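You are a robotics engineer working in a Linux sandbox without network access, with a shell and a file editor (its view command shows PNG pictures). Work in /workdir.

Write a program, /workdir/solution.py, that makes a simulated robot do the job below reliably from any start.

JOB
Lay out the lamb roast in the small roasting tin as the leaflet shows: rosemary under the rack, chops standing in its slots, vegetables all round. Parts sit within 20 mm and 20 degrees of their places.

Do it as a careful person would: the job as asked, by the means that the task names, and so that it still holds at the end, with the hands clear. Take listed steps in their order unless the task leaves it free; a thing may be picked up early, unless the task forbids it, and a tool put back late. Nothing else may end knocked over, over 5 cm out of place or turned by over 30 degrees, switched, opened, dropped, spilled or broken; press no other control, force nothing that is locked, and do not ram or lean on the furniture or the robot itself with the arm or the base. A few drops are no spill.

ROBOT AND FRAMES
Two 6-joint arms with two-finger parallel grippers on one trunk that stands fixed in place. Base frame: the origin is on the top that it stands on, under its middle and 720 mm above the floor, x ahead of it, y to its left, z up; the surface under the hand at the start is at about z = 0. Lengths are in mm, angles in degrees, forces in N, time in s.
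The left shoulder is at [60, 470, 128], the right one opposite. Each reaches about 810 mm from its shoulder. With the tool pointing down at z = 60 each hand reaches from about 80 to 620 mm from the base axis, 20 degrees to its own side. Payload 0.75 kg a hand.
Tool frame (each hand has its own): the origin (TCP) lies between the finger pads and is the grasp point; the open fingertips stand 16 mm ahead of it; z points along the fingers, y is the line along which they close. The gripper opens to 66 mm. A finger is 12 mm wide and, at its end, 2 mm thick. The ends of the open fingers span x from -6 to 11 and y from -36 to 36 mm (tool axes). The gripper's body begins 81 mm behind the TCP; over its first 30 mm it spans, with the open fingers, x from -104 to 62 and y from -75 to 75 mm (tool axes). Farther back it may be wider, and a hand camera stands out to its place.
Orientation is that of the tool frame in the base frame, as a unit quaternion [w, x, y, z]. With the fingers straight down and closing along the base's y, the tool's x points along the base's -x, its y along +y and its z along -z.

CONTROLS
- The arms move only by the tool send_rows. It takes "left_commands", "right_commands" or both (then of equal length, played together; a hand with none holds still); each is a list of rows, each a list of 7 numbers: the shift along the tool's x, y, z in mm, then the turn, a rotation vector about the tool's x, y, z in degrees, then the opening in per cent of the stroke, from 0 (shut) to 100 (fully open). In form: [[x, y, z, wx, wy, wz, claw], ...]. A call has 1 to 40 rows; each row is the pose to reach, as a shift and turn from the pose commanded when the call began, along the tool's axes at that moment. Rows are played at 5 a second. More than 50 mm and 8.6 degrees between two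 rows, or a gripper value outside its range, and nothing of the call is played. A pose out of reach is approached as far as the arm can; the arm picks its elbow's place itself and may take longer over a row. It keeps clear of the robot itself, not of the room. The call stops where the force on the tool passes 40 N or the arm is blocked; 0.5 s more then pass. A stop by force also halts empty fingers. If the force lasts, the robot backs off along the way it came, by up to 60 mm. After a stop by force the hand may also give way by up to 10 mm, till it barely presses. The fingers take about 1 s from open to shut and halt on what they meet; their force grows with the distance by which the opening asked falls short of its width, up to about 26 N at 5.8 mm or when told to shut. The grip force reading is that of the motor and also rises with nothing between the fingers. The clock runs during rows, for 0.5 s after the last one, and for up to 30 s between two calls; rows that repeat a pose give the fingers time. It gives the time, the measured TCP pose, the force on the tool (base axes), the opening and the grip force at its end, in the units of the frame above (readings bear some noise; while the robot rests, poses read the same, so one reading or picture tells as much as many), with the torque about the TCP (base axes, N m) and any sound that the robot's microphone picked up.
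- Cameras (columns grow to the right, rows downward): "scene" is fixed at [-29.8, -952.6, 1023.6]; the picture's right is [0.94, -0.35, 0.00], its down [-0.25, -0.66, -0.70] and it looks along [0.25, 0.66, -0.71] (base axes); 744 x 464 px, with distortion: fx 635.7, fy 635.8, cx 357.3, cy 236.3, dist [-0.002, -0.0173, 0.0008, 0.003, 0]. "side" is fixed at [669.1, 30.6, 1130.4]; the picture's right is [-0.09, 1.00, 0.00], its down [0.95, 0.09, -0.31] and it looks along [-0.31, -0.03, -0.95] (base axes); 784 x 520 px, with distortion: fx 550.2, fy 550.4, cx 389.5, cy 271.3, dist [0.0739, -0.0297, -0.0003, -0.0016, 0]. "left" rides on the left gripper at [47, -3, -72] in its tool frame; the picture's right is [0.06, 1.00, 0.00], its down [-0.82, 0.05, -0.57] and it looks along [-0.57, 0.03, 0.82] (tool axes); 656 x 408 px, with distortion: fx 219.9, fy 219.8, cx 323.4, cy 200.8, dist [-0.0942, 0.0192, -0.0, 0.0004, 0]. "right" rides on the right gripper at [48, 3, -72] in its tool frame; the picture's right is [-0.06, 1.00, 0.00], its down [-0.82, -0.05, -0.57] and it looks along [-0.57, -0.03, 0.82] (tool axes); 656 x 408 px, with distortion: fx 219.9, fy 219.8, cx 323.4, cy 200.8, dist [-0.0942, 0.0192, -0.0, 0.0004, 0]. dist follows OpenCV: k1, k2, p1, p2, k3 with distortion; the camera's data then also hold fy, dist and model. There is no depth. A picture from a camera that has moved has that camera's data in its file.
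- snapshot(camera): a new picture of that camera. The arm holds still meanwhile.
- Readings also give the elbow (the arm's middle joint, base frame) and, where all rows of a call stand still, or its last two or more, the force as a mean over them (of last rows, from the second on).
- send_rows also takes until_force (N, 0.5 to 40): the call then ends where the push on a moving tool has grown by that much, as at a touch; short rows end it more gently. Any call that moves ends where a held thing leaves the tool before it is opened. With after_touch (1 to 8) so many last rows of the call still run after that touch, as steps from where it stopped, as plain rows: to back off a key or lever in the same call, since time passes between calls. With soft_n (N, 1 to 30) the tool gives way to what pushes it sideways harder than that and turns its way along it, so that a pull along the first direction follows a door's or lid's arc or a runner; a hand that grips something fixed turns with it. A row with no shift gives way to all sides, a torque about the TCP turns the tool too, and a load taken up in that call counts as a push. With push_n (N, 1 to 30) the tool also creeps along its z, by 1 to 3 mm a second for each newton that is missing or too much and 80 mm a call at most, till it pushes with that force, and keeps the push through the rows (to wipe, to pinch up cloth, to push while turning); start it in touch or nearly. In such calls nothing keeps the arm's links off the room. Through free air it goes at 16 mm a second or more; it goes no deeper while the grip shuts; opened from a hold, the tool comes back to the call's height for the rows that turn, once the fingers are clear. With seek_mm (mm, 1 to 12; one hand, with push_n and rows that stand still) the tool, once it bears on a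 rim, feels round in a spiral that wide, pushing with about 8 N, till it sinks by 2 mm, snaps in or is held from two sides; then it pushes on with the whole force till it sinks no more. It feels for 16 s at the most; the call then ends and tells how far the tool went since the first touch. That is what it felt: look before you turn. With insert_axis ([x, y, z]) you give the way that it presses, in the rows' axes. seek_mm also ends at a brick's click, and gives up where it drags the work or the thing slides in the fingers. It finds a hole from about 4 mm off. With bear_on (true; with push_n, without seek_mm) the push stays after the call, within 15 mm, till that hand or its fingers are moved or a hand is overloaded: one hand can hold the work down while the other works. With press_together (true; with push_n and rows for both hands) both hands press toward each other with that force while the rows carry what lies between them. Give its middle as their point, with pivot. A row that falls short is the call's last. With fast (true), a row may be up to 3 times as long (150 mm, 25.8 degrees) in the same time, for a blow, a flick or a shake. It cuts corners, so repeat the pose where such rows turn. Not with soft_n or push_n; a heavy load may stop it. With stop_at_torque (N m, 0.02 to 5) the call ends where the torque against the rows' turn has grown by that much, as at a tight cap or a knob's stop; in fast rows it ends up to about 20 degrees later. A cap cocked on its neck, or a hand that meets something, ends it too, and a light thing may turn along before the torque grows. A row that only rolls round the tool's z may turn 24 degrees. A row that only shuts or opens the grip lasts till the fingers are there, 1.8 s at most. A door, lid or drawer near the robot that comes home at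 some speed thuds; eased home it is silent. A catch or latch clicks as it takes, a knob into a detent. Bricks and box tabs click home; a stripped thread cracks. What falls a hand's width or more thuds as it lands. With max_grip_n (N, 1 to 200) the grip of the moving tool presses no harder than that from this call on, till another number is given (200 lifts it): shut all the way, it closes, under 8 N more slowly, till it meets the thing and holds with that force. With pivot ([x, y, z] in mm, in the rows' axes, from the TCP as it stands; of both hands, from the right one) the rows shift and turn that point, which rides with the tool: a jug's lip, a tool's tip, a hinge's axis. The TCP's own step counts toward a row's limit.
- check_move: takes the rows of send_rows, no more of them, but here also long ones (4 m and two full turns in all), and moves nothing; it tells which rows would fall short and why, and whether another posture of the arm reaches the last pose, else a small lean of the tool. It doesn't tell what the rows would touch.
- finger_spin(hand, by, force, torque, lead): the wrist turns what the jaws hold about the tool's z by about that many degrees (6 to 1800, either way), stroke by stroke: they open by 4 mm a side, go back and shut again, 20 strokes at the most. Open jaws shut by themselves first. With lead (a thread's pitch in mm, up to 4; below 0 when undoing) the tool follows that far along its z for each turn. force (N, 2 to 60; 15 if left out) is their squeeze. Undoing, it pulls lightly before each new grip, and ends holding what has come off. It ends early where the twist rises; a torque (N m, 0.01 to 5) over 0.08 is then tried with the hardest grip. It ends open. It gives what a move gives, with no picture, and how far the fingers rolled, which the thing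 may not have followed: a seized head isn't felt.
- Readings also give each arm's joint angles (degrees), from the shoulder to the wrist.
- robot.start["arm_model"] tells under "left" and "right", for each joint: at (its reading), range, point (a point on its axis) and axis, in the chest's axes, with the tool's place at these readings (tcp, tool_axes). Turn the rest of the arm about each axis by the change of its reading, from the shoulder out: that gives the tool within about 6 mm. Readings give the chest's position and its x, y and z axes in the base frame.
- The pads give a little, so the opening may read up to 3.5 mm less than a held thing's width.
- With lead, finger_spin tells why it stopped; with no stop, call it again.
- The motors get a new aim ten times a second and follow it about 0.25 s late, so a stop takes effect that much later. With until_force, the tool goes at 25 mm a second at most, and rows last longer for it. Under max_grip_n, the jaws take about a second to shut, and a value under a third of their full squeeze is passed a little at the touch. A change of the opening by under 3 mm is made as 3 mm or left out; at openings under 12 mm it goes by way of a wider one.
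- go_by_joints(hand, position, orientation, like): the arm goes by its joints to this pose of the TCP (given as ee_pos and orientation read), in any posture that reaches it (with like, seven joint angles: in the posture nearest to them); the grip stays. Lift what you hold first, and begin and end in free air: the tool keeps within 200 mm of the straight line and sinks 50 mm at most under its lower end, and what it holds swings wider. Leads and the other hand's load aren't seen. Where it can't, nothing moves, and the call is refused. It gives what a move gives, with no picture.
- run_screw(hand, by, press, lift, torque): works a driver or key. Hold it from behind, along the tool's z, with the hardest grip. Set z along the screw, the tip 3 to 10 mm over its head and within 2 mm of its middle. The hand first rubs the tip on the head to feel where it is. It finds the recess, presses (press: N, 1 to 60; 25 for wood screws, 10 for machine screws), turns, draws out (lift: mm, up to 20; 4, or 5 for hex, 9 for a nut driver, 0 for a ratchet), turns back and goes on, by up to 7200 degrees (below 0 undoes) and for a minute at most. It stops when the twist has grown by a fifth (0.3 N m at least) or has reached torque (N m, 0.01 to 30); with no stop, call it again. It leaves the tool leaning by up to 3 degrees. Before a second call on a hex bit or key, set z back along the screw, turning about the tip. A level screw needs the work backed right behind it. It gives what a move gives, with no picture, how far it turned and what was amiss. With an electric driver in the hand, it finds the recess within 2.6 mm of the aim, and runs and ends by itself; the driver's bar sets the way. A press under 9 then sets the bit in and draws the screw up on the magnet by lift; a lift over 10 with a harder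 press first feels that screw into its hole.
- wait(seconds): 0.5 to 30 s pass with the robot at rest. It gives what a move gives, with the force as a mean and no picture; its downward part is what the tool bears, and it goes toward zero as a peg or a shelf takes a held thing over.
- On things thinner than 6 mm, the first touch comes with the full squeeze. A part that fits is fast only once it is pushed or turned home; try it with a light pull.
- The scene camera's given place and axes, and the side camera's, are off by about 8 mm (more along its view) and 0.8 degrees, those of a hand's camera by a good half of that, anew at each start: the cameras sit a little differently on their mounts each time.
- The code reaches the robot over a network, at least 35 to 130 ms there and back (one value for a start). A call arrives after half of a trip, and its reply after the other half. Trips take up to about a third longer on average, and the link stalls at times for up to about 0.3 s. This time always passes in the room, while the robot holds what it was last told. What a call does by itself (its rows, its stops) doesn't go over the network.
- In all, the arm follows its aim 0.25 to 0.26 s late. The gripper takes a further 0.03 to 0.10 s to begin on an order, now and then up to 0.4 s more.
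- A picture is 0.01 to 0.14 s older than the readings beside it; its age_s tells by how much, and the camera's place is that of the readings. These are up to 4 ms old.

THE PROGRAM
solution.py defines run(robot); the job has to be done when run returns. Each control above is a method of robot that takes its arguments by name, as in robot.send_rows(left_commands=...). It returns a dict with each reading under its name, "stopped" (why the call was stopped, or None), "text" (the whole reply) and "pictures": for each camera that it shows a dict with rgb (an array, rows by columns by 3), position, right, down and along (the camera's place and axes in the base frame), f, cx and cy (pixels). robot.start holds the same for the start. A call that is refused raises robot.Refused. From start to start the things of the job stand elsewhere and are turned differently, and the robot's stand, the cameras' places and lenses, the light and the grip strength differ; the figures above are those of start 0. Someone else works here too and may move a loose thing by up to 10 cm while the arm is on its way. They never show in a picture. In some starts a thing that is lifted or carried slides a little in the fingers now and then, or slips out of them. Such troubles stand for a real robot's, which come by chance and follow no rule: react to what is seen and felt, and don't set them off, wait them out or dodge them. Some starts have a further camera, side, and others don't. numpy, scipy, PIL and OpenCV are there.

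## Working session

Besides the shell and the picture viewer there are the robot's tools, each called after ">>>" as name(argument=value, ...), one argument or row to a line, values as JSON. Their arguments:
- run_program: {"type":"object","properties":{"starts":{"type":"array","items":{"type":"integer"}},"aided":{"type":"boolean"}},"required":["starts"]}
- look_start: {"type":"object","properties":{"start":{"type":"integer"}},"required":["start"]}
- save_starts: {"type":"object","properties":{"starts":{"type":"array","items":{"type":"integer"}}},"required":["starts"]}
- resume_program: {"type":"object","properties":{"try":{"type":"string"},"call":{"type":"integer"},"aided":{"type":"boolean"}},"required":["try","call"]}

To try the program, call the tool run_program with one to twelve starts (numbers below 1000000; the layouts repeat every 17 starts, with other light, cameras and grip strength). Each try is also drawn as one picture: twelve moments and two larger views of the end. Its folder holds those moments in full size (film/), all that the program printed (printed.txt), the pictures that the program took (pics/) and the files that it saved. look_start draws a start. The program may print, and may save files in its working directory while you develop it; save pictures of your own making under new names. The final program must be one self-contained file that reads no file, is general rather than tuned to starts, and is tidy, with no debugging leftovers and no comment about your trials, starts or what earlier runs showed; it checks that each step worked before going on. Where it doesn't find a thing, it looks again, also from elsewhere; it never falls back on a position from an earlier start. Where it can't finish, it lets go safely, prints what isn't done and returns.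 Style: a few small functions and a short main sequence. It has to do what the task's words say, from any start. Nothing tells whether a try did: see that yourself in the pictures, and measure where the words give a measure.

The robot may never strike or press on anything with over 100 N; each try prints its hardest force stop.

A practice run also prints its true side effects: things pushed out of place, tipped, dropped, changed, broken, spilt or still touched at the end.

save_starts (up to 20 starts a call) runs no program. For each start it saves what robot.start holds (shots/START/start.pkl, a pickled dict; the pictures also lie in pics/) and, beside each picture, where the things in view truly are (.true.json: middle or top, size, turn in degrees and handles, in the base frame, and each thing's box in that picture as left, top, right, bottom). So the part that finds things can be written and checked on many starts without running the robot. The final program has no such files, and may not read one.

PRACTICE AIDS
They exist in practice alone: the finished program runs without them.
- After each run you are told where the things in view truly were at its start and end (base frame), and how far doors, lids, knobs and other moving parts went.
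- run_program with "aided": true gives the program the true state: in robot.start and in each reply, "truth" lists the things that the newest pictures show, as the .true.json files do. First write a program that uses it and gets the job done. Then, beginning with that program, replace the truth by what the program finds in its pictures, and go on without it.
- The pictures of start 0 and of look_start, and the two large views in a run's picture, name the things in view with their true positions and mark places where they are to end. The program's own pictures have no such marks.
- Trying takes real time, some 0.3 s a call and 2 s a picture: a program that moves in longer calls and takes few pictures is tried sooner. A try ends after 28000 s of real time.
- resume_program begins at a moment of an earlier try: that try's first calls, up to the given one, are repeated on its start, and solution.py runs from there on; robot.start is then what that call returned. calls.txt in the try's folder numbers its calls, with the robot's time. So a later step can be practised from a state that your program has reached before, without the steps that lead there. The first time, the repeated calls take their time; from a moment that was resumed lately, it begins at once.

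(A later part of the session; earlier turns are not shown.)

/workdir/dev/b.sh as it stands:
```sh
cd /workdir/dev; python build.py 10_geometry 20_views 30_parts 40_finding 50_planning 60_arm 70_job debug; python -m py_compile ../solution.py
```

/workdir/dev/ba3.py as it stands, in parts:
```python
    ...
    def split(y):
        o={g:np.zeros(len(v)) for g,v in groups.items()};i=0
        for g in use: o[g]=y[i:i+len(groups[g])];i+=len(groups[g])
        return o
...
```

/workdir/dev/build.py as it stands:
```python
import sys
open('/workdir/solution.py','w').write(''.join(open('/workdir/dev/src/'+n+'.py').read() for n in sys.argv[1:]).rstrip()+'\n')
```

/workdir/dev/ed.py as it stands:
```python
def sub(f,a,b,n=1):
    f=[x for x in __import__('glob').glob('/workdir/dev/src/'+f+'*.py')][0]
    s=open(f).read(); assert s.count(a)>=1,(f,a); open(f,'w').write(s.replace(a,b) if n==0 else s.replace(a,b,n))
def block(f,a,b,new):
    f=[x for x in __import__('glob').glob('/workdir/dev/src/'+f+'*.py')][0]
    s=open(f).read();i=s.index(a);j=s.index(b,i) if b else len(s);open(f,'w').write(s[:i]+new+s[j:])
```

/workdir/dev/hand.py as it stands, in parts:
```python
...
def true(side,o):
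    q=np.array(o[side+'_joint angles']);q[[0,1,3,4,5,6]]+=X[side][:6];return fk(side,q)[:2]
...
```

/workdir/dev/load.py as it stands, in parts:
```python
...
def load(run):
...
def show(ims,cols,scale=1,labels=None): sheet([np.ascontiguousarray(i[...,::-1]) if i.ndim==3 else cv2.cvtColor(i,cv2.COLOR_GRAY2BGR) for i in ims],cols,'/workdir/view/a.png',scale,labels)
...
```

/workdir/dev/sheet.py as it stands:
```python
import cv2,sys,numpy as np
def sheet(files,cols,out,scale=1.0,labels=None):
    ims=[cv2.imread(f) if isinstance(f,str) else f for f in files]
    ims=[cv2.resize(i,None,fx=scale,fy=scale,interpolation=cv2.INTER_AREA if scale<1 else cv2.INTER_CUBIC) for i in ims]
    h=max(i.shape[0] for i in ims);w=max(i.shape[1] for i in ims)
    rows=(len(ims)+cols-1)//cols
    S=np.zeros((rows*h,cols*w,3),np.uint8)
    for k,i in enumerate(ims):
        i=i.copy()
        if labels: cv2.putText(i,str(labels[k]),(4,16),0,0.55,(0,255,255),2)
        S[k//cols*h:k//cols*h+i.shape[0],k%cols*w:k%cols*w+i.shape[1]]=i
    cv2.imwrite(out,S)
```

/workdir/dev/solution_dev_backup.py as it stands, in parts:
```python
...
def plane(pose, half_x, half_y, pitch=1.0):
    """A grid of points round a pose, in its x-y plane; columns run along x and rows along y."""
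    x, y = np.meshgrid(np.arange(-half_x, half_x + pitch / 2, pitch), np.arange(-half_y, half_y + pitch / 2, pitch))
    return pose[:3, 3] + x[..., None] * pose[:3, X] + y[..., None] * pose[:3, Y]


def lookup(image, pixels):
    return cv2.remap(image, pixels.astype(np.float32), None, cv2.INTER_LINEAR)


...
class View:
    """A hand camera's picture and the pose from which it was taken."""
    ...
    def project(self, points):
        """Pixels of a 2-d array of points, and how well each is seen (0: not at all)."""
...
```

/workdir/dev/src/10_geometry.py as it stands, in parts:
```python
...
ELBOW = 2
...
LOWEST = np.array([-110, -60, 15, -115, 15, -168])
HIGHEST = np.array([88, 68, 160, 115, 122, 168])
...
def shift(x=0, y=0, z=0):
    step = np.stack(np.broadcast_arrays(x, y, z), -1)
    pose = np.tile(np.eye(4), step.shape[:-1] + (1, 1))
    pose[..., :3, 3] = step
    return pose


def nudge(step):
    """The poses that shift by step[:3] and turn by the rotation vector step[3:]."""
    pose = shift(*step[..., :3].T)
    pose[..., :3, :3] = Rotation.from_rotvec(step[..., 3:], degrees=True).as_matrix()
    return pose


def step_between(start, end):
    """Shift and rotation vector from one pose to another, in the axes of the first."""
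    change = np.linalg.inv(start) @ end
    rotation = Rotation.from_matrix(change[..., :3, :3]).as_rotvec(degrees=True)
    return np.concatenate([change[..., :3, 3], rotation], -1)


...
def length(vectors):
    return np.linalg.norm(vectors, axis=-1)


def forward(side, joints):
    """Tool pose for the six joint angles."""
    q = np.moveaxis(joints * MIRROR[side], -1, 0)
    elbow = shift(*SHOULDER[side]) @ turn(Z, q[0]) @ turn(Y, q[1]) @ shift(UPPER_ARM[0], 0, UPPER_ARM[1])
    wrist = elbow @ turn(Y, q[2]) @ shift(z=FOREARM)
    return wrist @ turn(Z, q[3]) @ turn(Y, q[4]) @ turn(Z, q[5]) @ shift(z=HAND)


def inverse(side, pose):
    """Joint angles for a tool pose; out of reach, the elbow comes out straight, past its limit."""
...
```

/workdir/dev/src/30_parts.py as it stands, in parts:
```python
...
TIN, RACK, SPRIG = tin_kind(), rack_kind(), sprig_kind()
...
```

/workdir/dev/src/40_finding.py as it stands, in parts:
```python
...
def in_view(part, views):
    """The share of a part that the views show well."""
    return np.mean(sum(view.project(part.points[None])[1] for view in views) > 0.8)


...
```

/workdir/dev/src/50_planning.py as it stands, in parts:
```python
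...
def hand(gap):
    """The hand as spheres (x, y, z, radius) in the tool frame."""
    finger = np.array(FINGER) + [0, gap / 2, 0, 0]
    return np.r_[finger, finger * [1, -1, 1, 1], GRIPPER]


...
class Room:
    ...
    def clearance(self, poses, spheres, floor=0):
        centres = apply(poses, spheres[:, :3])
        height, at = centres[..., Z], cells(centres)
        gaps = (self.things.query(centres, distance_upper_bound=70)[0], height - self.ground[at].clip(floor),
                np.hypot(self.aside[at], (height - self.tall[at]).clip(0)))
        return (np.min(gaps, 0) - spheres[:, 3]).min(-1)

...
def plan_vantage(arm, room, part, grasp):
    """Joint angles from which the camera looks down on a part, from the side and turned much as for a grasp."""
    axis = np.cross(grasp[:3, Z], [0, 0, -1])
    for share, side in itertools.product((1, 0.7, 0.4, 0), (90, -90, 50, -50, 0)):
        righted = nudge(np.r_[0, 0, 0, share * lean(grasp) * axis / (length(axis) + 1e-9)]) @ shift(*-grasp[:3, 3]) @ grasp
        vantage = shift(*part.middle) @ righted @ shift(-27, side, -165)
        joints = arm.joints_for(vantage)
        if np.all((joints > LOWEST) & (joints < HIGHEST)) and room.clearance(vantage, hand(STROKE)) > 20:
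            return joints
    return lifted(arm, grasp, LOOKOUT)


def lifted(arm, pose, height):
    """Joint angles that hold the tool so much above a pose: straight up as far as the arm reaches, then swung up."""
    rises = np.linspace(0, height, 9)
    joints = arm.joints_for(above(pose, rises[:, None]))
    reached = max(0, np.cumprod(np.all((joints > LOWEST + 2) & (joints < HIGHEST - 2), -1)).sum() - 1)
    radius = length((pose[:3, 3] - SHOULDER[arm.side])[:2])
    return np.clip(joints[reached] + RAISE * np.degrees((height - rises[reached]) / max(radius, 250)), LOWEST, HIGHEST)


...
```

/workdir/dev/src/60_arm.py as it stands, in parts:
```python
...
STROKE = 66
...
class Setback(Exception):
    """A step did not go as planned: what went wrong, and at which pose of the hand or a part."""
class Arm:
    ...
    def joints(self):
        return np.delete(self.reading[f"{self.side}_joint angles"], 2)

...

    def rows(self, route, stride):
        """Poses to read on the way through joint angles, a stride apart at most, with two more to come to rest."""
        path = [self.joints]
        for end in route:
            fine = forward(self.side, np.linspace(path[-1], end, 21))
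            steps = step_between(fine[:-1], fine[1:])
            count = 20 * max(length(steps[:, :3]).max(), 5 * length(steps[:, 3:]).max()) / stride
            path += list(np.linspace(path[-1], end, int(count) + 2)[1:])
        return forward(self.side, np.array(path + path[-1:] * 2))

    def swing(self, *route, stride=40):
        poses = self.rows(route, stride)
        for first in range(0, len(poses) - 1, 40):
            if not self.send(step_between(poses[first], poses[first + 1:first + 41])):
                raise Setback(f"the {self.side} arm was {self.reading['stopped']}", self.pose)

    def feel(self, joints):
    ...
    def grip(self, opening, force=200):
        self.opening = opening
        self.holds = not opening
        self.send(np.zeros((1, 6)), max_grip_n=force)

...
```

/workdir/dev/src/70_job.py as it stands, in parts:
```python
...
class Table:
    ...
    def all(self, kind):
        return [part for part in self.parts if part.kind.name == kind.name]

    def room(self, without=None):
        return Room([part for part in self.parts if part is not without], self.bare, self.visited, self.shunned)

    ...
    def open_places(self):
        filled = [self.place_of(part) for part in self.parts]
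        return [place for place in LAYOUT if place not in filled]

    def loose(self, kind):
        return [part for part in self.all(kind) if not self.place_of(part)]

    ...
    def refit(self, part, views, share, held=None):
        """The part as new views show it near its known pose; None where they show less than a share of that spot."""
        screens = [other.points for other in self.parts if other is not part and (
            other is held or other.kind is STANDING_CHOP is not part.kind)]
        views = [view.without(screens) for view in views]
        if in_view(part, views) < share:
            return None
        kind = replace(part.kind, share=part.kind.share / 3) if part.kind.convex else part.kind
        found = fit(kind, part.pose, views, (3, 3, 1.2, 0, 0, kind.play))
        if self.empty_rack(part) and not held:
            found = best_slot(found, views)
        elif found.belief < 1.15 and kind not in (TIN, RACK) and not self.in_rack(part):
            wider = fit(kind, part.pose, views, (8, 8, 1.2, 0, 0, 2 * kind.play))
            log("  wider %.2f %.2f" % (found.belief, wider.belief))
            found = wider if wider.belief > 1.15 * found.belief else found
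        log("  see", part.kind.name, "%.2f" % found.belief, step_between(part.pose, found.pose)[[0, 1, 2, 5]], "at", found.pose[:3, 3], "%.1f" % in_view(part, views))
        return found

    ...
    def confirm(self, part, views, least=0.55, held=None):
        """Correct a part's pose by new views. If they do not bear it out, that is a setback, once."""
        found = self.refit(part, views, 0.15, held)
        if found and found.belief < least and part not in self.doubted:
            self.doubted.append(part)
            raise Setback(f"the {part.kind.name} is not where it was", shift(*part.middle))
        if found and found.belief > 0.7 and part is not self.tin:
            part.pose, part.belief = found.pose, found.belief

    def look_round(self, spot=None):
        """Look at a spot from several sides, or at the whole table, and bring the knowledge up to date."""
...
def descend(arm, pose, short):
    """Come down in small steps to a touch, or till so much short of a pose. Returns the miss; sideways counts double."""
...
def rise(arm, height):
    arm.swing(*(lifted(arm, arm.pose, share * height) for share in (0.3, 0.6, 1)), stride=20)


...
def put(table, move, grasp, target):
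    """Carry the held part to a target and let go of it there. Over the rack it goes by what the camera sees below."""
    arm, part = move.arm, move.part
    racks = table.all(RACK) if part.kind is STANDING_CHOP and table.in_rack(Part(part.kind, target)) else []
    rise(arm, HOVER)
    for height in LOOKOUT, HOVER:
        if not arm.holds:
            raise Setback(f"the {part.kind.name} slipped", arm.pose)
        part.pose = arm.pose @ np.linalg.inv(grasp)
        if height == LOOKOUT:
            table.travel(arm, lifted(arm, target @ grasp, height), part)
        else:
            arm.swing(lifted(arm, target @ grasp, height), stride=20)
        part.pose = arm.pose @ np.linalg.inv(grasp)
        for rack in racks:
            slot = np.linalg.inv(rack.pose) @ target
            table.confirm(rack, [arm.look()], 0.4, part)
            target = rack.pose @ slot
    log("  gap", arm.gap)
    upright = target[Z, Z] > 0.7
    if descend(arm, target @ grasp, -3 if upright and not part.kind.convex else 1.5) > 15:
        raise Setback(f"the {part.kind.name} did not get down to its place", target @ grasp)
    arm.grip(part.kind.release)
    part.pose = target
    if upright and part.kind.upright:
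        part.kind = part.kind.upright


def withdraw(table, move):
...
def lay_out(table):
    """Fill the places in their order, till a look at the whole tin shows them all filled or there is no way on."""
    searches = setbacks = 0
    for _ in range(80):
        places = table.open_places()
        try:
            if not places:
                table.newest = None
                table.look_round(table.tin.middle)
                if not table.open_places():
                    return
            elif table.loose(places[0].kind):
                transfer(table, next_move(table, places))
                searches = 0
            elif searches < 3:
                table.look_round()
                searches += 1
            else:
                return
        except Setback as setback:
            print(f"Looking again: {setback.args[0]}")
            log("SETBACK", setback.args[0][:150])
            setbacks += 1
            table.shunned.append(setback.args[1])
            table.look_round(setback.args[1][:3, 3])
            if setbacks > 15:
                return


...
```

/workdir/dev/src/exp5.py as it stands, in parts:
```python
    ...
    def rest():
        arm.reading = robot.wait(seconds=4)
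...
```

```bash
cd /workdir/dev; cat > t_swing.py <<'E'
from load import *
S=pickle.load(open('/workdir/runs/019_start90/state.pkl','rb'))
O=pickle.load(open('/workdir/runs/021_start90/out.pkl','rb'));ims=[];L=[]
for tag,t,q,q0,p in O:
    print(tag,t,q,q0,p['position'],p.get('age_s'))
    v=View('right',np.delete(q0,2),p,S['flaws']['right']);g=plane(shift(600,-280,20),90,90,.9)
    im=lookup(v.rgb,v.project(g)[0]);cv2.drawMarker(im,(100,100),(255,255,0),0,30);ims.append(im);L.append(tag)
show(ims,7,1,L)
E
python t_swing.py; cat ../runs/021_start90/calls.txt | tr '\n' ';'
```

```text
fast None None [19.4, 40.2, 0.0, 52.3, -0.1, 89.5, 29.9] [ 518.2 -281.1  179. ] 0.07
fast None None [19.4, 40.2, 0.0, 52.3, -0.1, 89.5, 29.9] [ 518.1 -281.1  179.2] 0.074
fast None None [19.4, 40.2, 0.0, 52.3, -0.1, 89.5, 29.9] [ 518.1 -281.2  179.3] 0.1
fast None None [19.4, 40.2, 0.0, 52.3, -0.1, 89.5, 29.9] [ 518.1 -281.1  179.3] 0.094
fast None None [19.4, 40.2, 0.0, 52.3, -0.1, 89.5, 29.9] [ 518.2 -281.1  179. ] 0.097
fast None None [19.4, 40.2, 0.0, 52.3, -0.1, 89.5, 29.9] [ 518.2 -281.1  179. ] 0.09
fast None None [19.4, 40.2, 0.0, 52.3, -0.1, 89.5, 29.9] [ 518.2 -281.1  178.6] 0.084
fast None None [19.4, 40.2, 0.0, 52.3, -0.1, 89.5, 29.9] [ 518.  -281.3  176.8] 0.087
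fast None None [19.4, 40.2, 0.0, 52.3, -0.1, 89.5, 29.9] [ 517.8 -281.4  176. ] 0.08
fast None None [19.4, 40.2, 0.0, 52.3, -0.1, 89.5, 29.9] [ 517.7 -281.4  175.9] 0.073
fast None None [19.4, 40.2, 0.0, 52.3, -0.1, 89.5, 29.9] [ 517.7 -281.4  175.9] 0.077
fast None None [19.4, 40.2, 0.0, 52.3, -0.1, 89.5, 29.9] [ 517.7 -281.4  176. ] 0.08
fast None None [19.4, 40.2, 0.0, 52.3, -0.1, 89.5, 29.9] [ 517.7 -281.4  176. ] 0.093
fast None None [19.4, 40.2, 0.0, 52.3, -0.1, 89.5, 29.9] [ 517.7 -281.4  175.9] 0.087
B7 None None [19.5, 58.0, 0.0, 13.7, 0.1, 109.4, 28.6] [ 549.5 -270.4  203.1] 0.089
B7 None None [19.5, 58.0, 0.0, 13.7, 0.1, 109.4, 28.6] [ 549.3 -270.4  200.6] 0.093
rest None None [19.4, 58.5, 0.0, 13.1, 0.1, 109.9, 28.6] [ 549.6 -270.4  201.6] 0.079
C7 None None [19.4, 43.4, 0.0, 52.2, 0.1, 89.3, 29.4] [ 520.4 -280.2  151.9] 0.099
C7 None None [19.4, 43.4, 0.0, 52.2, 0.1, 89.3, 29.4] [ 520.4 -280.2  151.9] 0.069
B14 None None [19.4, 56.5, 0.0, 13.5, 0.0, 109.0, 28.2] [ 548.7 -271.5  217.6] 0.081
B14 None None [19.4, 56.5, 0.0, 13.5, 0.0, 109.0, 28.2] [ 548.7 -271.5  217.5] 0.075
rest None None [19.4, 56.6, 0.0, 14.2, 0.0, 109.1, 28.2] [ 548.3 -271.8  213.9] 0.084
C14 None None [19.4, 42.7, 0.0, 53.6, -0.1, 88.7, 29.7] [ 517.9 -281.7  150.9] 0.094
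C14 None None [19.4, 42.7, 0.0, 53.6, -0.1, 88.7, 29.7] [ 517.9 -281.7  151. ] 0.097
1 3.6 s send_rows;2 6.3 s send_rows;3 8.1 s send_rows;4 12.6 s wait;5 14.0 s send_rows;6 14.1 s snapshot;7 14.1 s snapshot;8 14.2 s snapshot;9 14.2 s snapshot;10 14.3 s snapshot;11 14.4 s snapshot;12 14.4 s snapshot;13 14.5 s snapshot;14 14.6 s snapshot;15 14.6 s snapshot;16 14.7 s snapshot;17 14.8 s snapshot;18 14.8 s snapshot;19 14.9 s snapshot;20 19.5 s wait;21 21.8 s send_rows;22 21.9 s snapshot;23 21.9 s snapshot;24 26.5 s wait;25 26.6 s snapshot;26 28.9 s send_rows;27 29.0 s snapshot;28 29.1 s snapshot;29 33.6 s wait;30 37.4 s send_rows;31 37.4 s snapshot;32 37.5 s snapshot;33 42.0 s wait;34 42.1 s snapshot;35 45.9 s send_rows;36 45.9 s snapshot;37 46.0 s snapshot;38 50.5 s wait;
```

View /workdir/view/a.png

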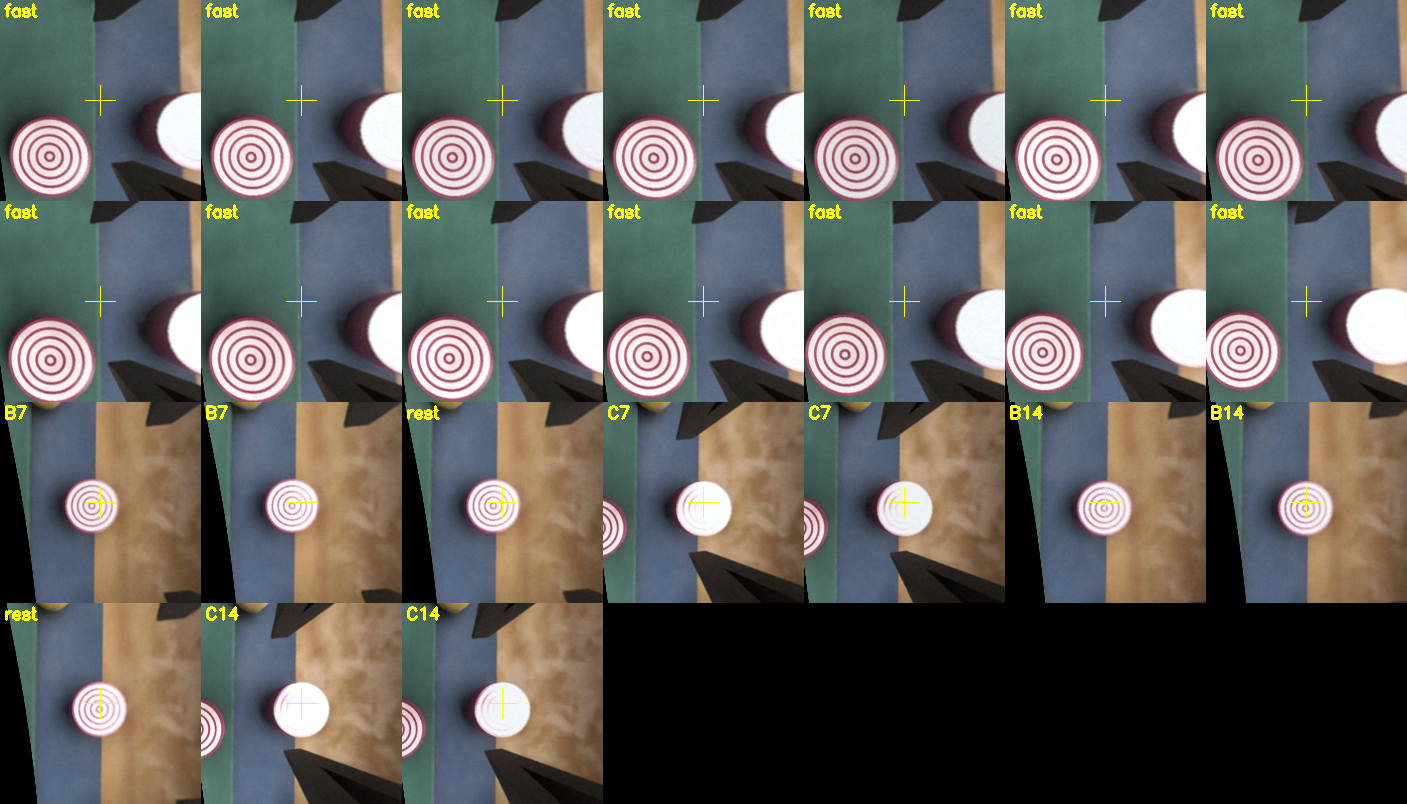

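```bash
cd /workdir/dev; cat > t_elb.py <<'E'
from load import *
import re
R=[]
for run in sys.argv[1:]:
    log=pickle.load(open(f'/workdir/runs/{run}/log.pkl','rb'))
    for l in open(f'/workdir/runs/{run}/lines.txt'):
        m=re.match(r'(\d+)\s+see (\w+) ([\d.-]+) \[(.*?)\] at \[(.*?)\] ([\d.]+)',l)
        if not m: continue
        k=int(m[1])-1
        if log[k][0]!='snapshot' or log[k-1][0]!='send_rows': continue
        side=log[k][1]['camera'];j=k-1;rows=log[j][1].get(side+'_commands')
        if rows is None: continue
        i=j-1
        while side+'_joint angles' not in log[i][2]: i-=1
        q0=np.delete(log[i][2][side+'_joint angles'],2);P=forward(side,q0)@nudge(np.array(rows)[:,:6]);Q=np.r_[[q0],inverse(side,P)]
        d=np.abs(np.diff(Q[:,2]))/Q[1:,2];q1=np.delete(log[j][2][side+'_joint angles'],2)
        st=np.array(m[4].split(),float);R.append((run,k,m[2],float(m[3]),length(st[:2]),d[-7:].max(),q1[2],float(m[6])))
A=np.array([r[3:] for r in R]);ok=np.array([r[2] not in('tin',) and r[7]>.5 for r in R])
for lo,hi in((0,.03),(.03,.06),(.06,.09),(.09,.12),(.12,.16),(.16,.22),(.22,2)):
    s=ok&(A[:,2]>=lo)&(A[:,2]<hi)
    if s.any(): print('rate',lo,hi,s.sum(),np.percentile(A[s,1],[50,75,90]),np.percentile(A[s,0],[10,50]))
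for lo,hi in((0,20),(20,25),(25,30),(30,40),(40,60),(60,200)):
    s=ok&(A[:,3]>=lo)&(A[:,3]<hi)
    if s.any(): print('elbow',lo,hi,s.sum(),np.percentile(A[s,1],[50,75,90]),np.percentile(A[s,0],[10,50]))
for r in R:
    if r[2]=='rack' and r[4]>5 and r[0].startswith('019'): print(r[0],r[1],np.round(r[3:],2))
E
python t_elb.py $(ls ../runs | grep -E '^01[89]_')
```

```text
rate 0 0.03 440 [1.39 2.44 4.89] [1.23 1.58]
rate 0.03 0.06 343 [1.2  2.39 3.79] [1.28 1.57]
rate 0.06 0.09 199 [1.17 2.2  3.74] [1.29 1.58]
rate 0.09 0.12 242 [0.54 1.2  2.31] [1.27 1.52]
rate 0.12 0.16 65 [1.49 2.01 2.88] [1.41 1.61]
rate 0.16 0.22 57 [1.55 2.85 5.38] [1.29 1.63]
rate 0.22 2 42 [1.72 2.62 3.76] [1.33 1.69]
elbow 0 20 30 [1.77 2.89 4.14] [1.3  1.62]
elbow 20 25 24 [1.53 2.73 3.14] [1.43 1.63]
elbow 25 30 26 [2.48 4.05 5.23] [1.38 1.62]
elbow 30 40 47 [1.14 2.21 3.09] [1.38 1.61]
elbow 40 60 434 [0.81 1.7  3.77] [1.26 1.52]
elbow 60 200 827 [1.3  2.31 3.69] [1.28 1.59]
019_start87 201 [ 1.61  5.04  0.01 91.5   0.8 ]
019_start88 293 [ 1.95  5.61  0.19 36.3   0.6 ]
019_start88 363 [ 1.49  6.11  0.   51.7   0.5 ]
019_start88 587 [  1.67   5.37   0.02 113.6    0.7 ]
019_start94 130 [ 1.1   5.7   0.03 71.5   1.  ]
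019_start94 143 [ 1.67 66.61  0.02 45.8   1.  ]
019_start97 975 [  1.16   8.01   0.02 114.1    0.6 ]
019_start98 361 [ 1.54  6.24  0.32 13.6   0.2 ]
019_start98 363 [ 2.25  9.3   0.33 40.7   0.3 ]
019_start98 418 [ 1.36 19.01  0.31 43.2   0.2 ]
019_start98 456 [  1.11  10.21   0.04 114.     0.8 ]
```

```bash
cd /workdir/dev; python - <<'E'
from ed import *
block('60','    def rows(self, route, stride):','    def swing(','''    def rows(self, route, stride):
        """Poses to read on the way through joint angles, a stride apart at most, with two more to come to rest.

        The straighter the elbow is, the more slowly it has to move for the readings to stay true.
        """
        path, shares = [self.joints], np.linspace(0, 1, 41)
        for end in route:
            fine = np.linspace(path[-1], end, len(shares))
            steps = step_between(forward(self.side, fine[:-1]), forward(self.side, fine[1:]))
            bends = np.abs(np.diff(np.log(fine[:, ELBOW].clip(10))))
            way = np.r_[0, np.max([length(steps[:, :3]), 5 * length(steps[:, 3:]), 300 * bends], 0).cumsum()]
            marks = np.linspace(0, way[-1], int(way[-1] / stride) + 2)[1:]
            path += list(fine[0] + np.interp(marks, way, shares)[:, None] * (end - fine[0]))
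        return forward(self.side, np.array(path + path[-1:] * 2))

''')
sub('50','''    reached = max(0, np.cumprod(np.all((joints > LOWEST + 2) & (joints < HIGHEST - 2), -1)).sum() - 1)
''','''    within = np.all((joints > LOWEST + 2) & (joints < HIGHEST - 2), -1) & (joints[:, ELBOW] > 17 + rises / 8)
    reached = max(0, np.cumprod(within).sum() - 1)
''')
sub('50','''        if np.all((joints > LOWEST) & (joints < HIGHEST)) and room.clearance(vantage, hand(STROKE)) > 20:
''','''        within = np.all((joints > LOWEST) & (joints < HIGHEST)) and joints[ELBOW] > 30
        if within and room.clearance(vantage, hand(STROKE)) > 20:
''')
sub('60','PARK = ','LAG = np.array([0, 1.1, 0.7, 0, 0, 0])      # by how much friction holds the joints back as the hand rises\nPARK = ')
sub('70','(lifted(arm, arm.pose, share * height) for share','(lifted(arm, arm.pose, share * height) - LAG for share')
sub('70','''        if found and found.belief > 0.7 and part is not self.tin:
            part.pose''','''        if held and found and length(found.middle - part.middle) > 3 + 8 * in_view(part, views):
            return
        if found and found.belief > 0.7 and part is not self.tin:
            part.pose''')
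E
grep -n "in_view" src/70_job.py
```

```text
122:        if in_view(part, views) < share:
132:        log("  see", part.kind.name, "%.2f" % found.belief, step_between(part.pose, found.pose)[[0, 1, 2, 5]], "at", found.pose[:3, 3], "%.1f" % in_view(part, views))
147:        if held and found and length(found.middle - part.middle) > 3 + 8 * in_view(part, views):
```

```bash
cd /workdir/dev; python - <<'E'
from ed import *
sub('60','300 * bends','350 * bends')
sub('70','''        if held and found and length(found.middle - part.middle) > 3 + 8 * in_view(part, views):
            return
''','')
sub('70','''        if in_view(part, views) < share:
            return None
''','''        seen = in_view(part, views)
        if seen < share:
            return None
''')
sub('70','''        log("  see", part.kind.name''','''        log("  see", part.kind.name''')
sub('70','''"%.1f" % in_view(part, views))
        return found
''','''"%.1f" % in_view(part, views))
        if held and length(found.middle - part.middle) > 3 + 8 * seen:
            found.pose = part.pose
        return found
''')
sub('70','''        """The part as new views show it near its known pose; None where they show less than a share of that spot."""
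''','''        """The part as new views show it near its known pose; None where they show less than a share of that spot.

        A glimpse past a held part can only correct the pose by a little.
        """
''')
block('70','    log("  gap", arm.gap)\n    upright','    arm.grip(part.kind.release)\n    part.pose = target','''    log("  gap", arm.gap)
    upright = target[Z, Z] > 0.7
    for aside in (0, 3.5, -3.5, 7, -7) if racks else (0,):
        if aside:
            rise(arm, 20)
        if descend(arm, target @ shift(aside) @ grasp, -3 if upright and not part.kind.convex else 1.5) < 15:
            break
    else:
        raise Setback(f"the {part.kind.name} did not get down to its place", target @ grasp)
''')
sub('70','''    """Carry the held part to a target and let go of it there. Over the rack it goes by what the camera sees below."""''','''    """Carry the held part to a target and let go of it there.

    A chop goes into the rack by what the camera sees below, and is tried a little aside if it lands on a wire.
    """''')
sub('70','''        places = table.open_places()
        try:
            if not places:
                table.newest = None
                table.look_round(table.tin.middle)
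                if not table.open_places():
                    return
''','''        places = table.work_left()
        try:
            if not places:
                table.newest = None
                table.look_round(table.tin.middle)
                if not table.work_left():
                    return
''')
sub('70','''    def loose(self, kind):''','''    def work_left(self):
        """The open places that can still be filled: a rack with chops in it has to stay where it is."""
        loaded = not all(map(self.empty_rack, self.all(RACK)))
        return [place for place in self.open_places() if place.kind is not RACK or not loaded]

    def loose(self, kind):''')
E
sh b.sh; mkdir -p bak/src_022; cp src/*.py bak/src_022/; python -c "
for s in range(100,135): print(s,s%17,end='; ')"
```

```text
100 15; 101 16; 102 0; 103 1; 104 2; 105 3; 106 4; 107 5; 108 6; 109 7; 110 8; 111 9; 112 10; 113 11; 114 12; 115 13; 116 14; 117 15; 118 16; 119 0; 120 1; 121 2; 122 3; 123 4; 124 5; 125 6; 126 7; 127 8; 128 9; 129 10; 130 11; 131 12; 132 13; 133 14; 134 15; 
```

>>> run_program(
  starts=[100,101,102,106,109,110,112,115],
  aided=true,
)

```text
start 100: the program ran to its end; ended at 1508 s after 977 calls; force stops 0; side effects: none; picture: runs/022_start100/film.png
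truly, at the start (base frame, mm): small roasting tin middle [340.0, -90.0, 23.0], turned -90.0 degrees; long rosemary sprig middle [589.0, 130.0, 5.0], turned 156.0 degrees; long rosemary sprig middle [355.0, 168.0, 17.0], turned -89.0 degrees; wire chop rack middle [509.0, 278.0, 29.0], turned -124.0 degrees; lamb chop middle [158.0, 318.0, 23.0], turned -12.0 degrees; lamb chop middle [248.0, 321.0, 23.0], turned -14.0 degrees; lamb chop middle [334.0, 320.0, 23.0], turned -11.0 degrees; lamb chop middle [157.0, 168.0, 23.0], turned 168.0 degrees; lamb chop middle [234.0, 167.0, 23.0], turned 165.0 degrees; potato round middle [328.0, -492.0, 24.0], turned -87.0 degrees; potato round middle [270.0, -583.0, 12.0], turned -61.0 degrees; potato round middle [518.0, -202.0, 12.0], turned -25.0 degrees; potato round middle [543.0, -336.0, 19.0], turned 119.0 degrees; tomato half middle [455.0, -318.0, 26.0], turned -84.0 degrees; tomato half middle [153.0, -254.0, 14.0], turned 70.0 degrees; tomato half middle [452.0, -593.0, 14.0], turned 67.0 degrees
truly, at the end (base frame, mm): small roasting tin middle [342.0, -89.0, 23.0], turned -90.0 degrees; long rosemary sprig middle [358.0, -83.0, 9.0], turned -90.0 degrees; long rosemary sprig middle [319.0, -89.0, 9.0], turned -86.0 degrees; wire chop rack middle [343.0, -90.0, 33.0], turned -90.0 degrees; lamb chop middle [339.0, -28.0, 82.0], turned -93.0 degrees; lamb chop middle [344.0, -59.0, 82.0], turned -90.0 degrees; lamb chop middle [338.0, -122.0, 82.0], turned -93.0 degrees; lamb chop middle [347.0, -153.0, 82.0], turned -89.0 degrees; lamb chop middle [343.0, -90.0, 82.0], turned -91.0 degrees; potato round middle [261.0, 32.0, 16.0], turned -176.0 degrees; potato round middle [264.0, -212.0, 16.0], turned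 0.0 degrees; potato round middle [424.0, -212.0, 16.0], turned -83.0 degrees; potato round middle [421.0, 35.0, 16.0], turned 176.0 degrees; tomato half middle [422.0, -28.0, 18.0], turned -15.0 degrees; tomato half middle [262.0, -150.0, 18.0], turned 174.0 degrees; tomato half middle [263.0, -28.0, 18.0], turned 167.0 degrees
Looking again: the left arm was stopped in row 7 (left hand): the held thing left the tool; the commanded pose is now the measured one
The roast is laid out.
calls 978 cpu 216

start 101: the program ran to its end; ended at 1685 s after 1029 calls; force stops 0; side effects: none; picture: runs/022_start101/film.png
truly, at the start (base frame, mm): small roasting tin middle [303.0, -14.0, 23.0], turned 84.0 degrees; long rosemary sprig middle [515.0, 85.0, 5.0], turned 69.0 degrees; long rosemary sprig middle [363.0, 266.0, 17.0], turned 85.0 degrees; wire chop rack middle [592.0, 355.0, 29.0], turned -15.0 degrees; lamb chop middle [243.0, 424.0, 23.0], turned -19.0 degrees; lamb chop middle [333.0, 416.0, 23.0], turned -21.0 degrees; lamb chop middle [418.0, 405.0, 23.0], turned -18.0 degrees; lamb chop middle [226.0, 274.0, 23.0], turned 161.0 degrees; lamb chop middle [302.0, 265.0, 23.0], turned 158.0 degrees; potato round middle [239.0, -398.0, 24.0], turned -175.0 degrees; potato round middle [389.0, -262.0, 24.0], turned -84.0 degrees; potato round middle [420.0, -533.0, 12.0], turned -135.0 degrees; potato round middle [478.0, -316.0, 24.0], turned -139.0 degrees; tomato half middle [135.0, -317.0, 14.0], turned -171.0 degrees; tomato half middle [313.0, -296.0, 26.0], turned -106.0 degrees; tomato half middle [496.0, -107.0, 14.0], turned -177.0 degrees
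truly, at the end (base frame, mm): small roasting tin middle [303.0, -14.0, 23.0], turned 84.0 degrees; long rosemary sprig middle [319.0, -14.0, 9.0], turned -96.0 degrees; long rosemary sprig middle [284.0, -5.0, 9.0], turned -96.0 degrees; wire chop rack middle [301.0, -13.0, 33.0], turned -95.0 degrees; lamb chop middle [305.0, 52.0, 82.0], turned -95.0 degrees; lamb chop middle [301.0, 19.0, 82.0], turned -96.0 degrees; lamb chop middle [300.0, -10.0, 82.0], turned -95.0 degrees; lamb chop middle [293.0, -73.0, 82.0], turned -94.0 degrees; lamb chop middle [300.0, -46.0, 82.0], turned -95.0 degrees; potato round middle [370.0, -144.0, 16.0], turned -105.0 degrees; potato round middle [393.0, 99.0, 16.0], turned -140.0 degrees; potato round middle [237.0, 117.0, 16.0], turned -30.0 degrees; potato round middle [211.0, -128.0, 16.0], turned 160.0 degrees; tomato half middle [377.0, -81.0, 18.0], turned 162.0 degrees; tomato half middle [229.0, 55.0, 18.0], turned -41.0 degrees; tomato half middle [217.0, -67.0, 18.0], turned 158.0 degrees
The roast is laid out.
calls 1030 cpu 211

start 102: the program ran to its end; ended at 1667 s after 1048 calls; force stops 0; side effects: none; picture: runs/022_start102/film.png
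truly, at the start (base frame, mm): small roasting tin middle [254.0, 62.0, 23.0], turned 0.0 degrees; long rosemary sprig middle [533.0, 291.0, 5.0], turned -33.0 degrees; long rosemary sprig middle [511.0, 57.0, 5.0], turned -77.0 degrees; wire chop rack middle [588.0, 428.0, 29.0], turned 168.0 degrees; lamb chop middle [231.0, 502.0, 23.0], turned -13.0 degrees; lamb chop middle [321.0, 505.0, 23.0], turned -15.0 degrees; lamb chop middle [407.0, 503.0, 23.0], turned -12.0 degrees; lamb chop middle [230.0, 352.0, 23.0], turned 167.0 degrees; lamb chop middle [307.0, 351.0, 23.0], turned 164.0 degrees; potato round middle [433.0, -231.0, 24.0], turned -164.0 degrees; potato round middle [333.0, -192.0, 24.0], turned -52.0 degrees; potato round middle [588.0, -310.0, 12.0], turned -166.0 degrees; potato round middle [499.0, -442.0, 12.0], turned -177.0 degrees; tomato half middle [301.0, -270.0, 26.0], turned -93.0 degrees; tomato half middle [262.0, -353.0, 26.0], turned 82.0 degrees; tomato half middle [171.0, -325.0, 14.0], turned 4.0 degrees
truly, at the end (base frame, mm): small roasting tin middle [253.0, 64.0, 23.0], turned 1.0 degrees; long rosemary sprig middle [253.0, 87.0, 9.0], turned -176.0 degrees; long rosemary sprig middle [256.0, 47.0, 9.0], turned -179.0 degrees; wire chop rack middle [256.0, 61.0, 33.0], turned -179.0 degrees; lamb chop middle [316.0, 69.0, 82.0], turned -180.0 degrees; lamb chop middle [257.0, 70.0, 82.0], turned 178.0 degrees; lamb chop middle [288.0, 60.0, 82.0], turned -178.0 degrees; lamb chop middle [193.0, 62.0, 82.0], turned -179.0 degrees; lamb chop middle [226.0, 62.0, 82.0], turned -178.0 degrees; potato round middle [135.0, 146.0, 16.0], turned -92.0 degrees; potato round middle [377.0, -15.0, 16.0], turned -143.0 degrees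; potato round middle [130.0, -17.0, 16.0], turned 65.0 degrees; potato round middle [375.0, 146.0, 16.0], turned -158.0 degrees; tomato half middle [315.0, -15.0, 18.0], turned 152.0 degrees; tomato half middle [196.0, 144.0, 18.0], turned 165.0 degrees; tomato half middle [315.0, 144.0, 18.0], turned -124.0 degrees
The roast is laid out.
calls 1049 cpu 273

start 106: the program ran to its end; ended at 1583 s after 988 calls; force stops 0; side effects: none; picture: runs/022_start106/film.png
truly, at the start (base frame, mm): small roasting tin middle [337.0, 73.0, 23.0], turned -91.0 degrees; long rosemary sprig middle [386.0, 368.0, 17.0], turned -84.0 degrees; long rosemary sprig middle [440.0, 374.0, 17.0], turned -84.0 degrees; wire chop rack middle [556.0, 376.0, 29.0], turned 102.0 degrees; lamb chop middle [229.0, 503.0, 23.0], turned -7.0 degrees; lamb chop middle [318.0, 515.0, 23.0], turned -9.0 degrees; lamb chop middle [404.0, 522.0, 23.0], turned -6.0 degrees; lamb chop middle [243.0, 354.0, 23.0], turned 173.0 degrees; lamb chop middle [320.0, 361.0, 23.0], turned 170.0 degrees; potato round middle [150.0, 111.0, 12.0], turned -101.0 degrees; potato round middle [399.0, -292.0, 24.0], turned 52.0 degrees; potato round middle [520.0, 65.0, 12.0], turned 149.0 degrees; potato round middle [527.0, -64.0, 12.0], turned -148.0 degrees; tomato half middle [139.0, 7.0, 14.0], turned -22.0 degrees; tomato half middle [574.0, -386.0, 14.0], turned -47.0 degrees; tomato half middle [318.0, -448.0, 14.0], turned -74.0 degrees
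truly, at the end (base frame, mm): small roasting tin middle [339.0, 73.0, 23.0], turned -91.0 degrees; long rosemary sprig middle [355.0, 72.0, 9.0], turned -91.0 degrees; long rosemary sprig middle [318.0, 76.0, 9.0], turned -89.0 degrees; wire chop rack middle [333.0, 75.0, 33.0], turned -91.0 degrees; lamb chop middle [333.0, 139.0, 82.0], turned -90.0 degrees; lamb chop middle [331.0, 76.0, 82.0], turned -91.0 degrees; lamb chop middle [333.0, 108.0, 82.0], turned -92.0 degrees; lamb chop middle [338.0, 45.0, 82.0], turned -94.0 degrees; lamb chop middle [335.0, 11.0, 82.0], turned -90.0 degrees; potato round middle [261.0, 198.0, 16.0], turned 117.0 degrees; potato round middle [259.0, -47.0, 16.0], turned -19.0 degrees; potato round middle [421.0, 195.0, 16.0], turned -148.0 degrees; potato round middle [417.0, -49.0, 16.0], turned 137.0 degrees; tomato half middle [261.0, 135.0, 18.0], turned 175.0 degrees; tomato half middle [257.0, 15.0, 18.0], turned -36.0 degrees; tomato half middle [421.0, 131.0, 18.0], turned 156.0 degrees
The roast is laid out.
calls 989 cpu 245

start 109: the program ran to its end; ended at 1588 s after 1032 calls; force stops 0; side effects: none; picture: runs/022_start109/film.png
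truly, at the start (base frame, mm): small roasting tin middle [353.0, -130.0, 23.0], turned -85.0 degrees; long rosemary sprig middle [399.0, 143.0, 17.0], turned -88.0 degrees; long rosemary sprig middle [534.0, -229.0, 5.0], turned 84.0 degrees; wire chop rack middle [602.0, 180.0, 29.0], turned 25.0 degrees; lamb chop middle [251.0, 289.0, 23.0], turned -11.0 degrees; lamb chop middle [341.0, 294.0, 23.0], turned -13.0 degrees; lamb chop middle [427.0, 296.0, 23.0], turned -10.0 degrees; lamb chop middle [255.0, 138.0, 23.0], turned 169.0 degrees; lamb chop middle [332.0, 141.0, 23.0], turned 166.0 degrees; potato round middle [200.0, -359.0, 19.0], turned 110.0 degrees; potato round middle [331.0, -533.0, 24.0], turned 93.0 degrees; potato round middle [508.0, -458.0, 24.0], turned 101.0 degrees; potato round middle [544.0, -51.0, 12.0], turned -88.0 degrees; tomato half middle [154.0, -241.0, 14.0], turned -3.0 degrees; tomato half middle [358.0, -631.0, 14.0], turned 31.0 degrees; tomato half middle [507.0, -550.0, 26.0], turned -147.0 degrees
truly, at the end (base frame, mm): small roasting tin middle [355.0, -128.0, 23.0], turned -85.0 degrees; long rosemary sprig middle [335.0, -129.0, 9.0], turned -81.0 degrees; long rosemary sprig middle [371.0, -126.0, 9.0], turned -84.0 degrees; wire chop rack middle [356.0, -128.0, 33.0], turned 96.0 degrees; lamb chop middle [351.0, -99.0, 82.0], turned -85.0 degrees; lamb chop middle [355.0, -130.0, 82.0], turned -85.0 degrees; lamb chop middle [347.0, -66.0, 82.0], turned -85.0 degrees; lamb chop middle [365.0, -192.0, 82.0], turned -84.0 degrees; lamb chop middle [359.0, -162.0, 82.0], turned -85.0 degrees; potato round middle [447.0, -243.0, 16.0], turned -130.0 degrees; potato round middle [264.0, -15.0, 16.0], turned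 25.0 degrees; potato round middle [425.0, 1.0, 16.0], turned 155.0 degrees; potato round middle [289.0, -257.0, 16.0], turned -156.0 degrees; tomato half middle [283.0, -196.0, 18.0], turned 119.0 degrees; tomato half middle [270.0, -77.0, 18.0], turned 170.0 degrees; tomato half middle [429.0, -60.0, 18.0], turned -36.0 degrees
The roast is laid out.
calls 1033 cpu 212

start 110: the program ran to its end; ended at 1564 s after 948 calls; force stops 0; side effects: none; picture: runs/022_start110/film.png
truly, at the start (base frame, mm): small roasting tin middle [383.0, -82.0, 23.0], turned -3.0 degrees; long rosemary sprig middle [417.0, 198.0, 17.0], turned -174.0 degrees; long rosemary sprig middle [379.0, 103.0, 5.0], turned -162.0 degrees; wire chop rack middle [552.0, 277.0, 29.0], turned 109.0 degrees; lamb chop middle [217.0, 403.0, 23.0], turned -11.0 degrees; lamb chop middle [307.0, 408.0, 23.0], turned -13.0 degrees; lamb chop middle [393.0, 409.0, 23.0], turned -10.0 degrees; lamb chop middle [221.0, 252.0, 23.0], turned 169.0 degrees; lamb chop middle [298.0, 254.0, 23.0], turned 166.0 degrees; potato round middle [133.0, -331.0, 12.0], turned 97.0 degrees; potato round middle [286.0, -376.0, 24.0], turned 83.0 degrees; potato round middle [556.0, -360.0, 12.0], turned -13.0 degrees; potato round middle [564.0, -506.0, 12.0], turned 134.0 degrees; tomato half middle [134.0, -201.0, 14.0], turned 66.0 degrees; tomato half middle [226.0, -282.0, 26.0], turned -113.0 degrees; tomato half middle [227.0, -464.0, 26.0], turned 2.0 degrees
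truly, at the end (base frame, mm): small roasting tin middle [383.0, -82.0, 23.0], turned -3.0 degrees; long rosemary sprig middle [385.0, -66.0, 9.0], turned -3.0 degrees; long rosemary sprig middle [382.0, -99.0, 9.0], turned -3.0 degrees; wire chop rack middle [384.0, -84.0, 33.0], turned -4.0 degrees; lamb chop middle [320.0, -79.0, 82.0], turned -5.0 degrees; lamb chop middle [448.0, -88.0, 82.0], turned -4.0 degrees; lamb chop middle [351.0, -83.0, 82.0], turned -5.0 degrees; lamb chop middle [417.0, -81.0, 82.0], turned -5.0 degrees; lamb chop middle [383.0, -85.0, 82.0], turned -1.0 degrees; potato round middle [510.0, -6.0, 16.0], turned -145.0 degrees; potato round middle [258.0, -155.0, 16.0], turned -30.0 degrees; potato round middle [264.0, 6.0, 16.0], turned 110.0 degrees; potato round middle [499.0, -169.0, 16.0], turned -133.0 degrees; tomato half middle [440.0, -165.0, 18.0], turned -48.0 degrees; tomato half middle [319.0, -160.0, 18.0], turned 135.0 degrees; tomato half middle [447.0, -4.0, 18.0], turned -155.0 degrees
The roast is laid out.
calls 949 cpu 196

start 112: the program ran to its end; ended at 1467 s after 953 calls; force stops 0; side effects: none; picture: runs/022_start112/film.png
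truly, at the start (base frame, mm): small roasting tin middle [336.0, -57.0, 23.0], turned -91.0 degrees; long rosemary sprig middle [77.0, 253.0, 5.0], turned 63.0 degrees; long rosemary sprig middle [445.0, 251.0, 17.0], turned -87.0 degrees; wire chop rack middle [598.0, 338.0, 29.0], turned -48.0 degrees; lamb chop middle [241.0, 392.0, 23.0], turned -10.0 degrees; lamb chop middle [331.0, 399.0, 23.0], turned -12.0 degrees; lamb chop middle [417.0, 401.0, 23.0], turned -9.0 degrees; lamb chop middle [247.0, 242.0, 23.0], turned 170.0 degrees; lamb chop middle [324.0, 245.0, 23.0], turned 167.0 degrees; potato round middle [157.0, -145.0, 12.0], turned 152.0 degrees; potato round middle [517.0, -193.0, 12.0], turned 91.0 degrees; potato round middle [532.0, -55.0, 12.0], turned 71.0 degrees; potato round middle [247.0, -534.0, 12.0], turned -100.0 degrees; tomato half middle [266.0, -312.0, 26.0], turned -162.0 degrees; tomato half middle [209.0, -449.0, 26.0], turned -34.0 degrees; tomato half middle [172.0, -292.0, 14.0], turned -26.0 degrees
truly, at the end (base frame, mm): small roasting tin middle [336.0, -57.0, 23.0], turned -91.0 degrees; long rosemary sprig middle [352.0, -54.0, 9.0], turned -90.0 degrees; long rosemary sprig middle [317.0, -55.0, 9.0], turned -89.0 degrees; wire chop rack middle [335.0, -60.0, 33.0], turned -91.0 degrees; lamb chop middle [336.0, -27.0, 82.0], turned -90.0 degrees; lamb chop middle [334.0, -58.0, 82.0], turned -90.0 degrees; lamb chop middle [332.0, 5.0, 82.0], turned -91.0 degrees; lamb chop middle [334.0, -123.0, 82.0], turned -92.0 degrees; lamb chop middle [331.0, -93.0, 82.0], turned -92.0 degrees; potato round middle [258.0, 65.0, 16.0], turned 20.0 degrees; potato round middle [419.0, 65.0, 16.0], turned 155.0 degrees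; potato round middle [415.0, -182.0, 16.0], turned -3.0 degrees; potato round middle [254.0, -178.0, 16.0], turned -14.0 degrees; tomato half middle [257.0, 5.0, 18.0], turned 8.0 degrees; tomato half middle [415.0, -119.0, 18.0], turned -12.0 degrees; tomato half middle [255.0, -117.0, 18.0], turned 59.0 degrees
The roast is laid out.
calls 954 cpu 195

start 115: the program ran to its end; ended at 1691 s after 1022 calls; force stops 0; side effects: none; picture: runs/022_start115/film.png
truly, at the start (base frame, mm): small roasting tin middle [349.0, 19.0, 23.0], turned -180.0 degrees; long rosemary sprig middle [107.0, 199.0, 5.0], turned 105.0 degrees; long rosemary sprig middle [432.0, 241.0, 17.0], turned -89.0 degrees; wire chop rack middle [590.0, 351.0, 29.0], turned 127.0 degrees; lamb chop middle [234.0, 390.0, 23.0], turned -12.0 degrees; lamb chop middle [324.0, 393.0, 23.0], turned -14.0 degrees; lamb chop middle [410.0, 393.0, 23.0], turned -11.0 degrees; lamb chop middle [234.0, 240.0, 23.0], turned 168.0 degrees; lamb chop middle [311.0, 240.0, 23.0], turned 165.0 degrees; potato round middle [534.0, -197.0, 12.0], turned -39.0 degrees; potato round middle [140.0, -266.0, 12.0], turned -59.0 degrees; potato round middle [191.0, -189.0, 12.0], turned 86.0 degrees; potato round middle [368.0, -207.0, 12.0], turned -124.0 degrees; tomato half middle [167.0, -366.0, 14.0], turned -80.0 degrees; tomato half middle [246.0, -284.0, 26.0], turned -120.0 degrees; tomato half middle [405.0, -370.0, 26.0], turned 150.0 degrees
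truly, at the end (base frame, mm): small roasting tin middle [349.0, 17.0, 23.0], turned -180.0 degrees; long rosemary sprig middle [352.0, 0.0, 9.0], turned -180.0 degrees; long rosemary sprig middle [351.0, 38.0, 9.0], turned -178.0 degrees; wire chop rack middle [349.0, 14.0, 33.0], turned -1.0 degrees; lamb chop middle [413.0, 13.0, 82.0], turned 179.0 degrees; lamb chop middle [285.0, 13.0, 82.0], turned 180.0 degrees; lamb chop middle [381.0, 13.0, 82.0], turned 177.0 degrees; lamb chop middle [350.0, 13.0, 82.0], turned 176.0 degrees; lamb chop middle [320.0, 14.0, 82.0], turned 179.0 degrees; potato round middle [226.0, -67.0, 16.0], turned 154.0 degrees; potato round middle [229.0, 96.0, 16.0], turned 82.0 degrees; potato round middle [472.0, 100.0, 16.0], turned -172.0 degrees; potato round middle [474.0, -63.0, 16.0], turned -120.0 degrees; tomato half middle [290.0, -65.0, 18.0], turned 165.0 degrees; tomato half middle [410.0, 97.0, 18.0], turned 9.0 degrees; tomato half middle [411.0, -65.0, 18.0], turned 74.0 degrees
The roast is laid out.
calls 1023 cpu 278
```

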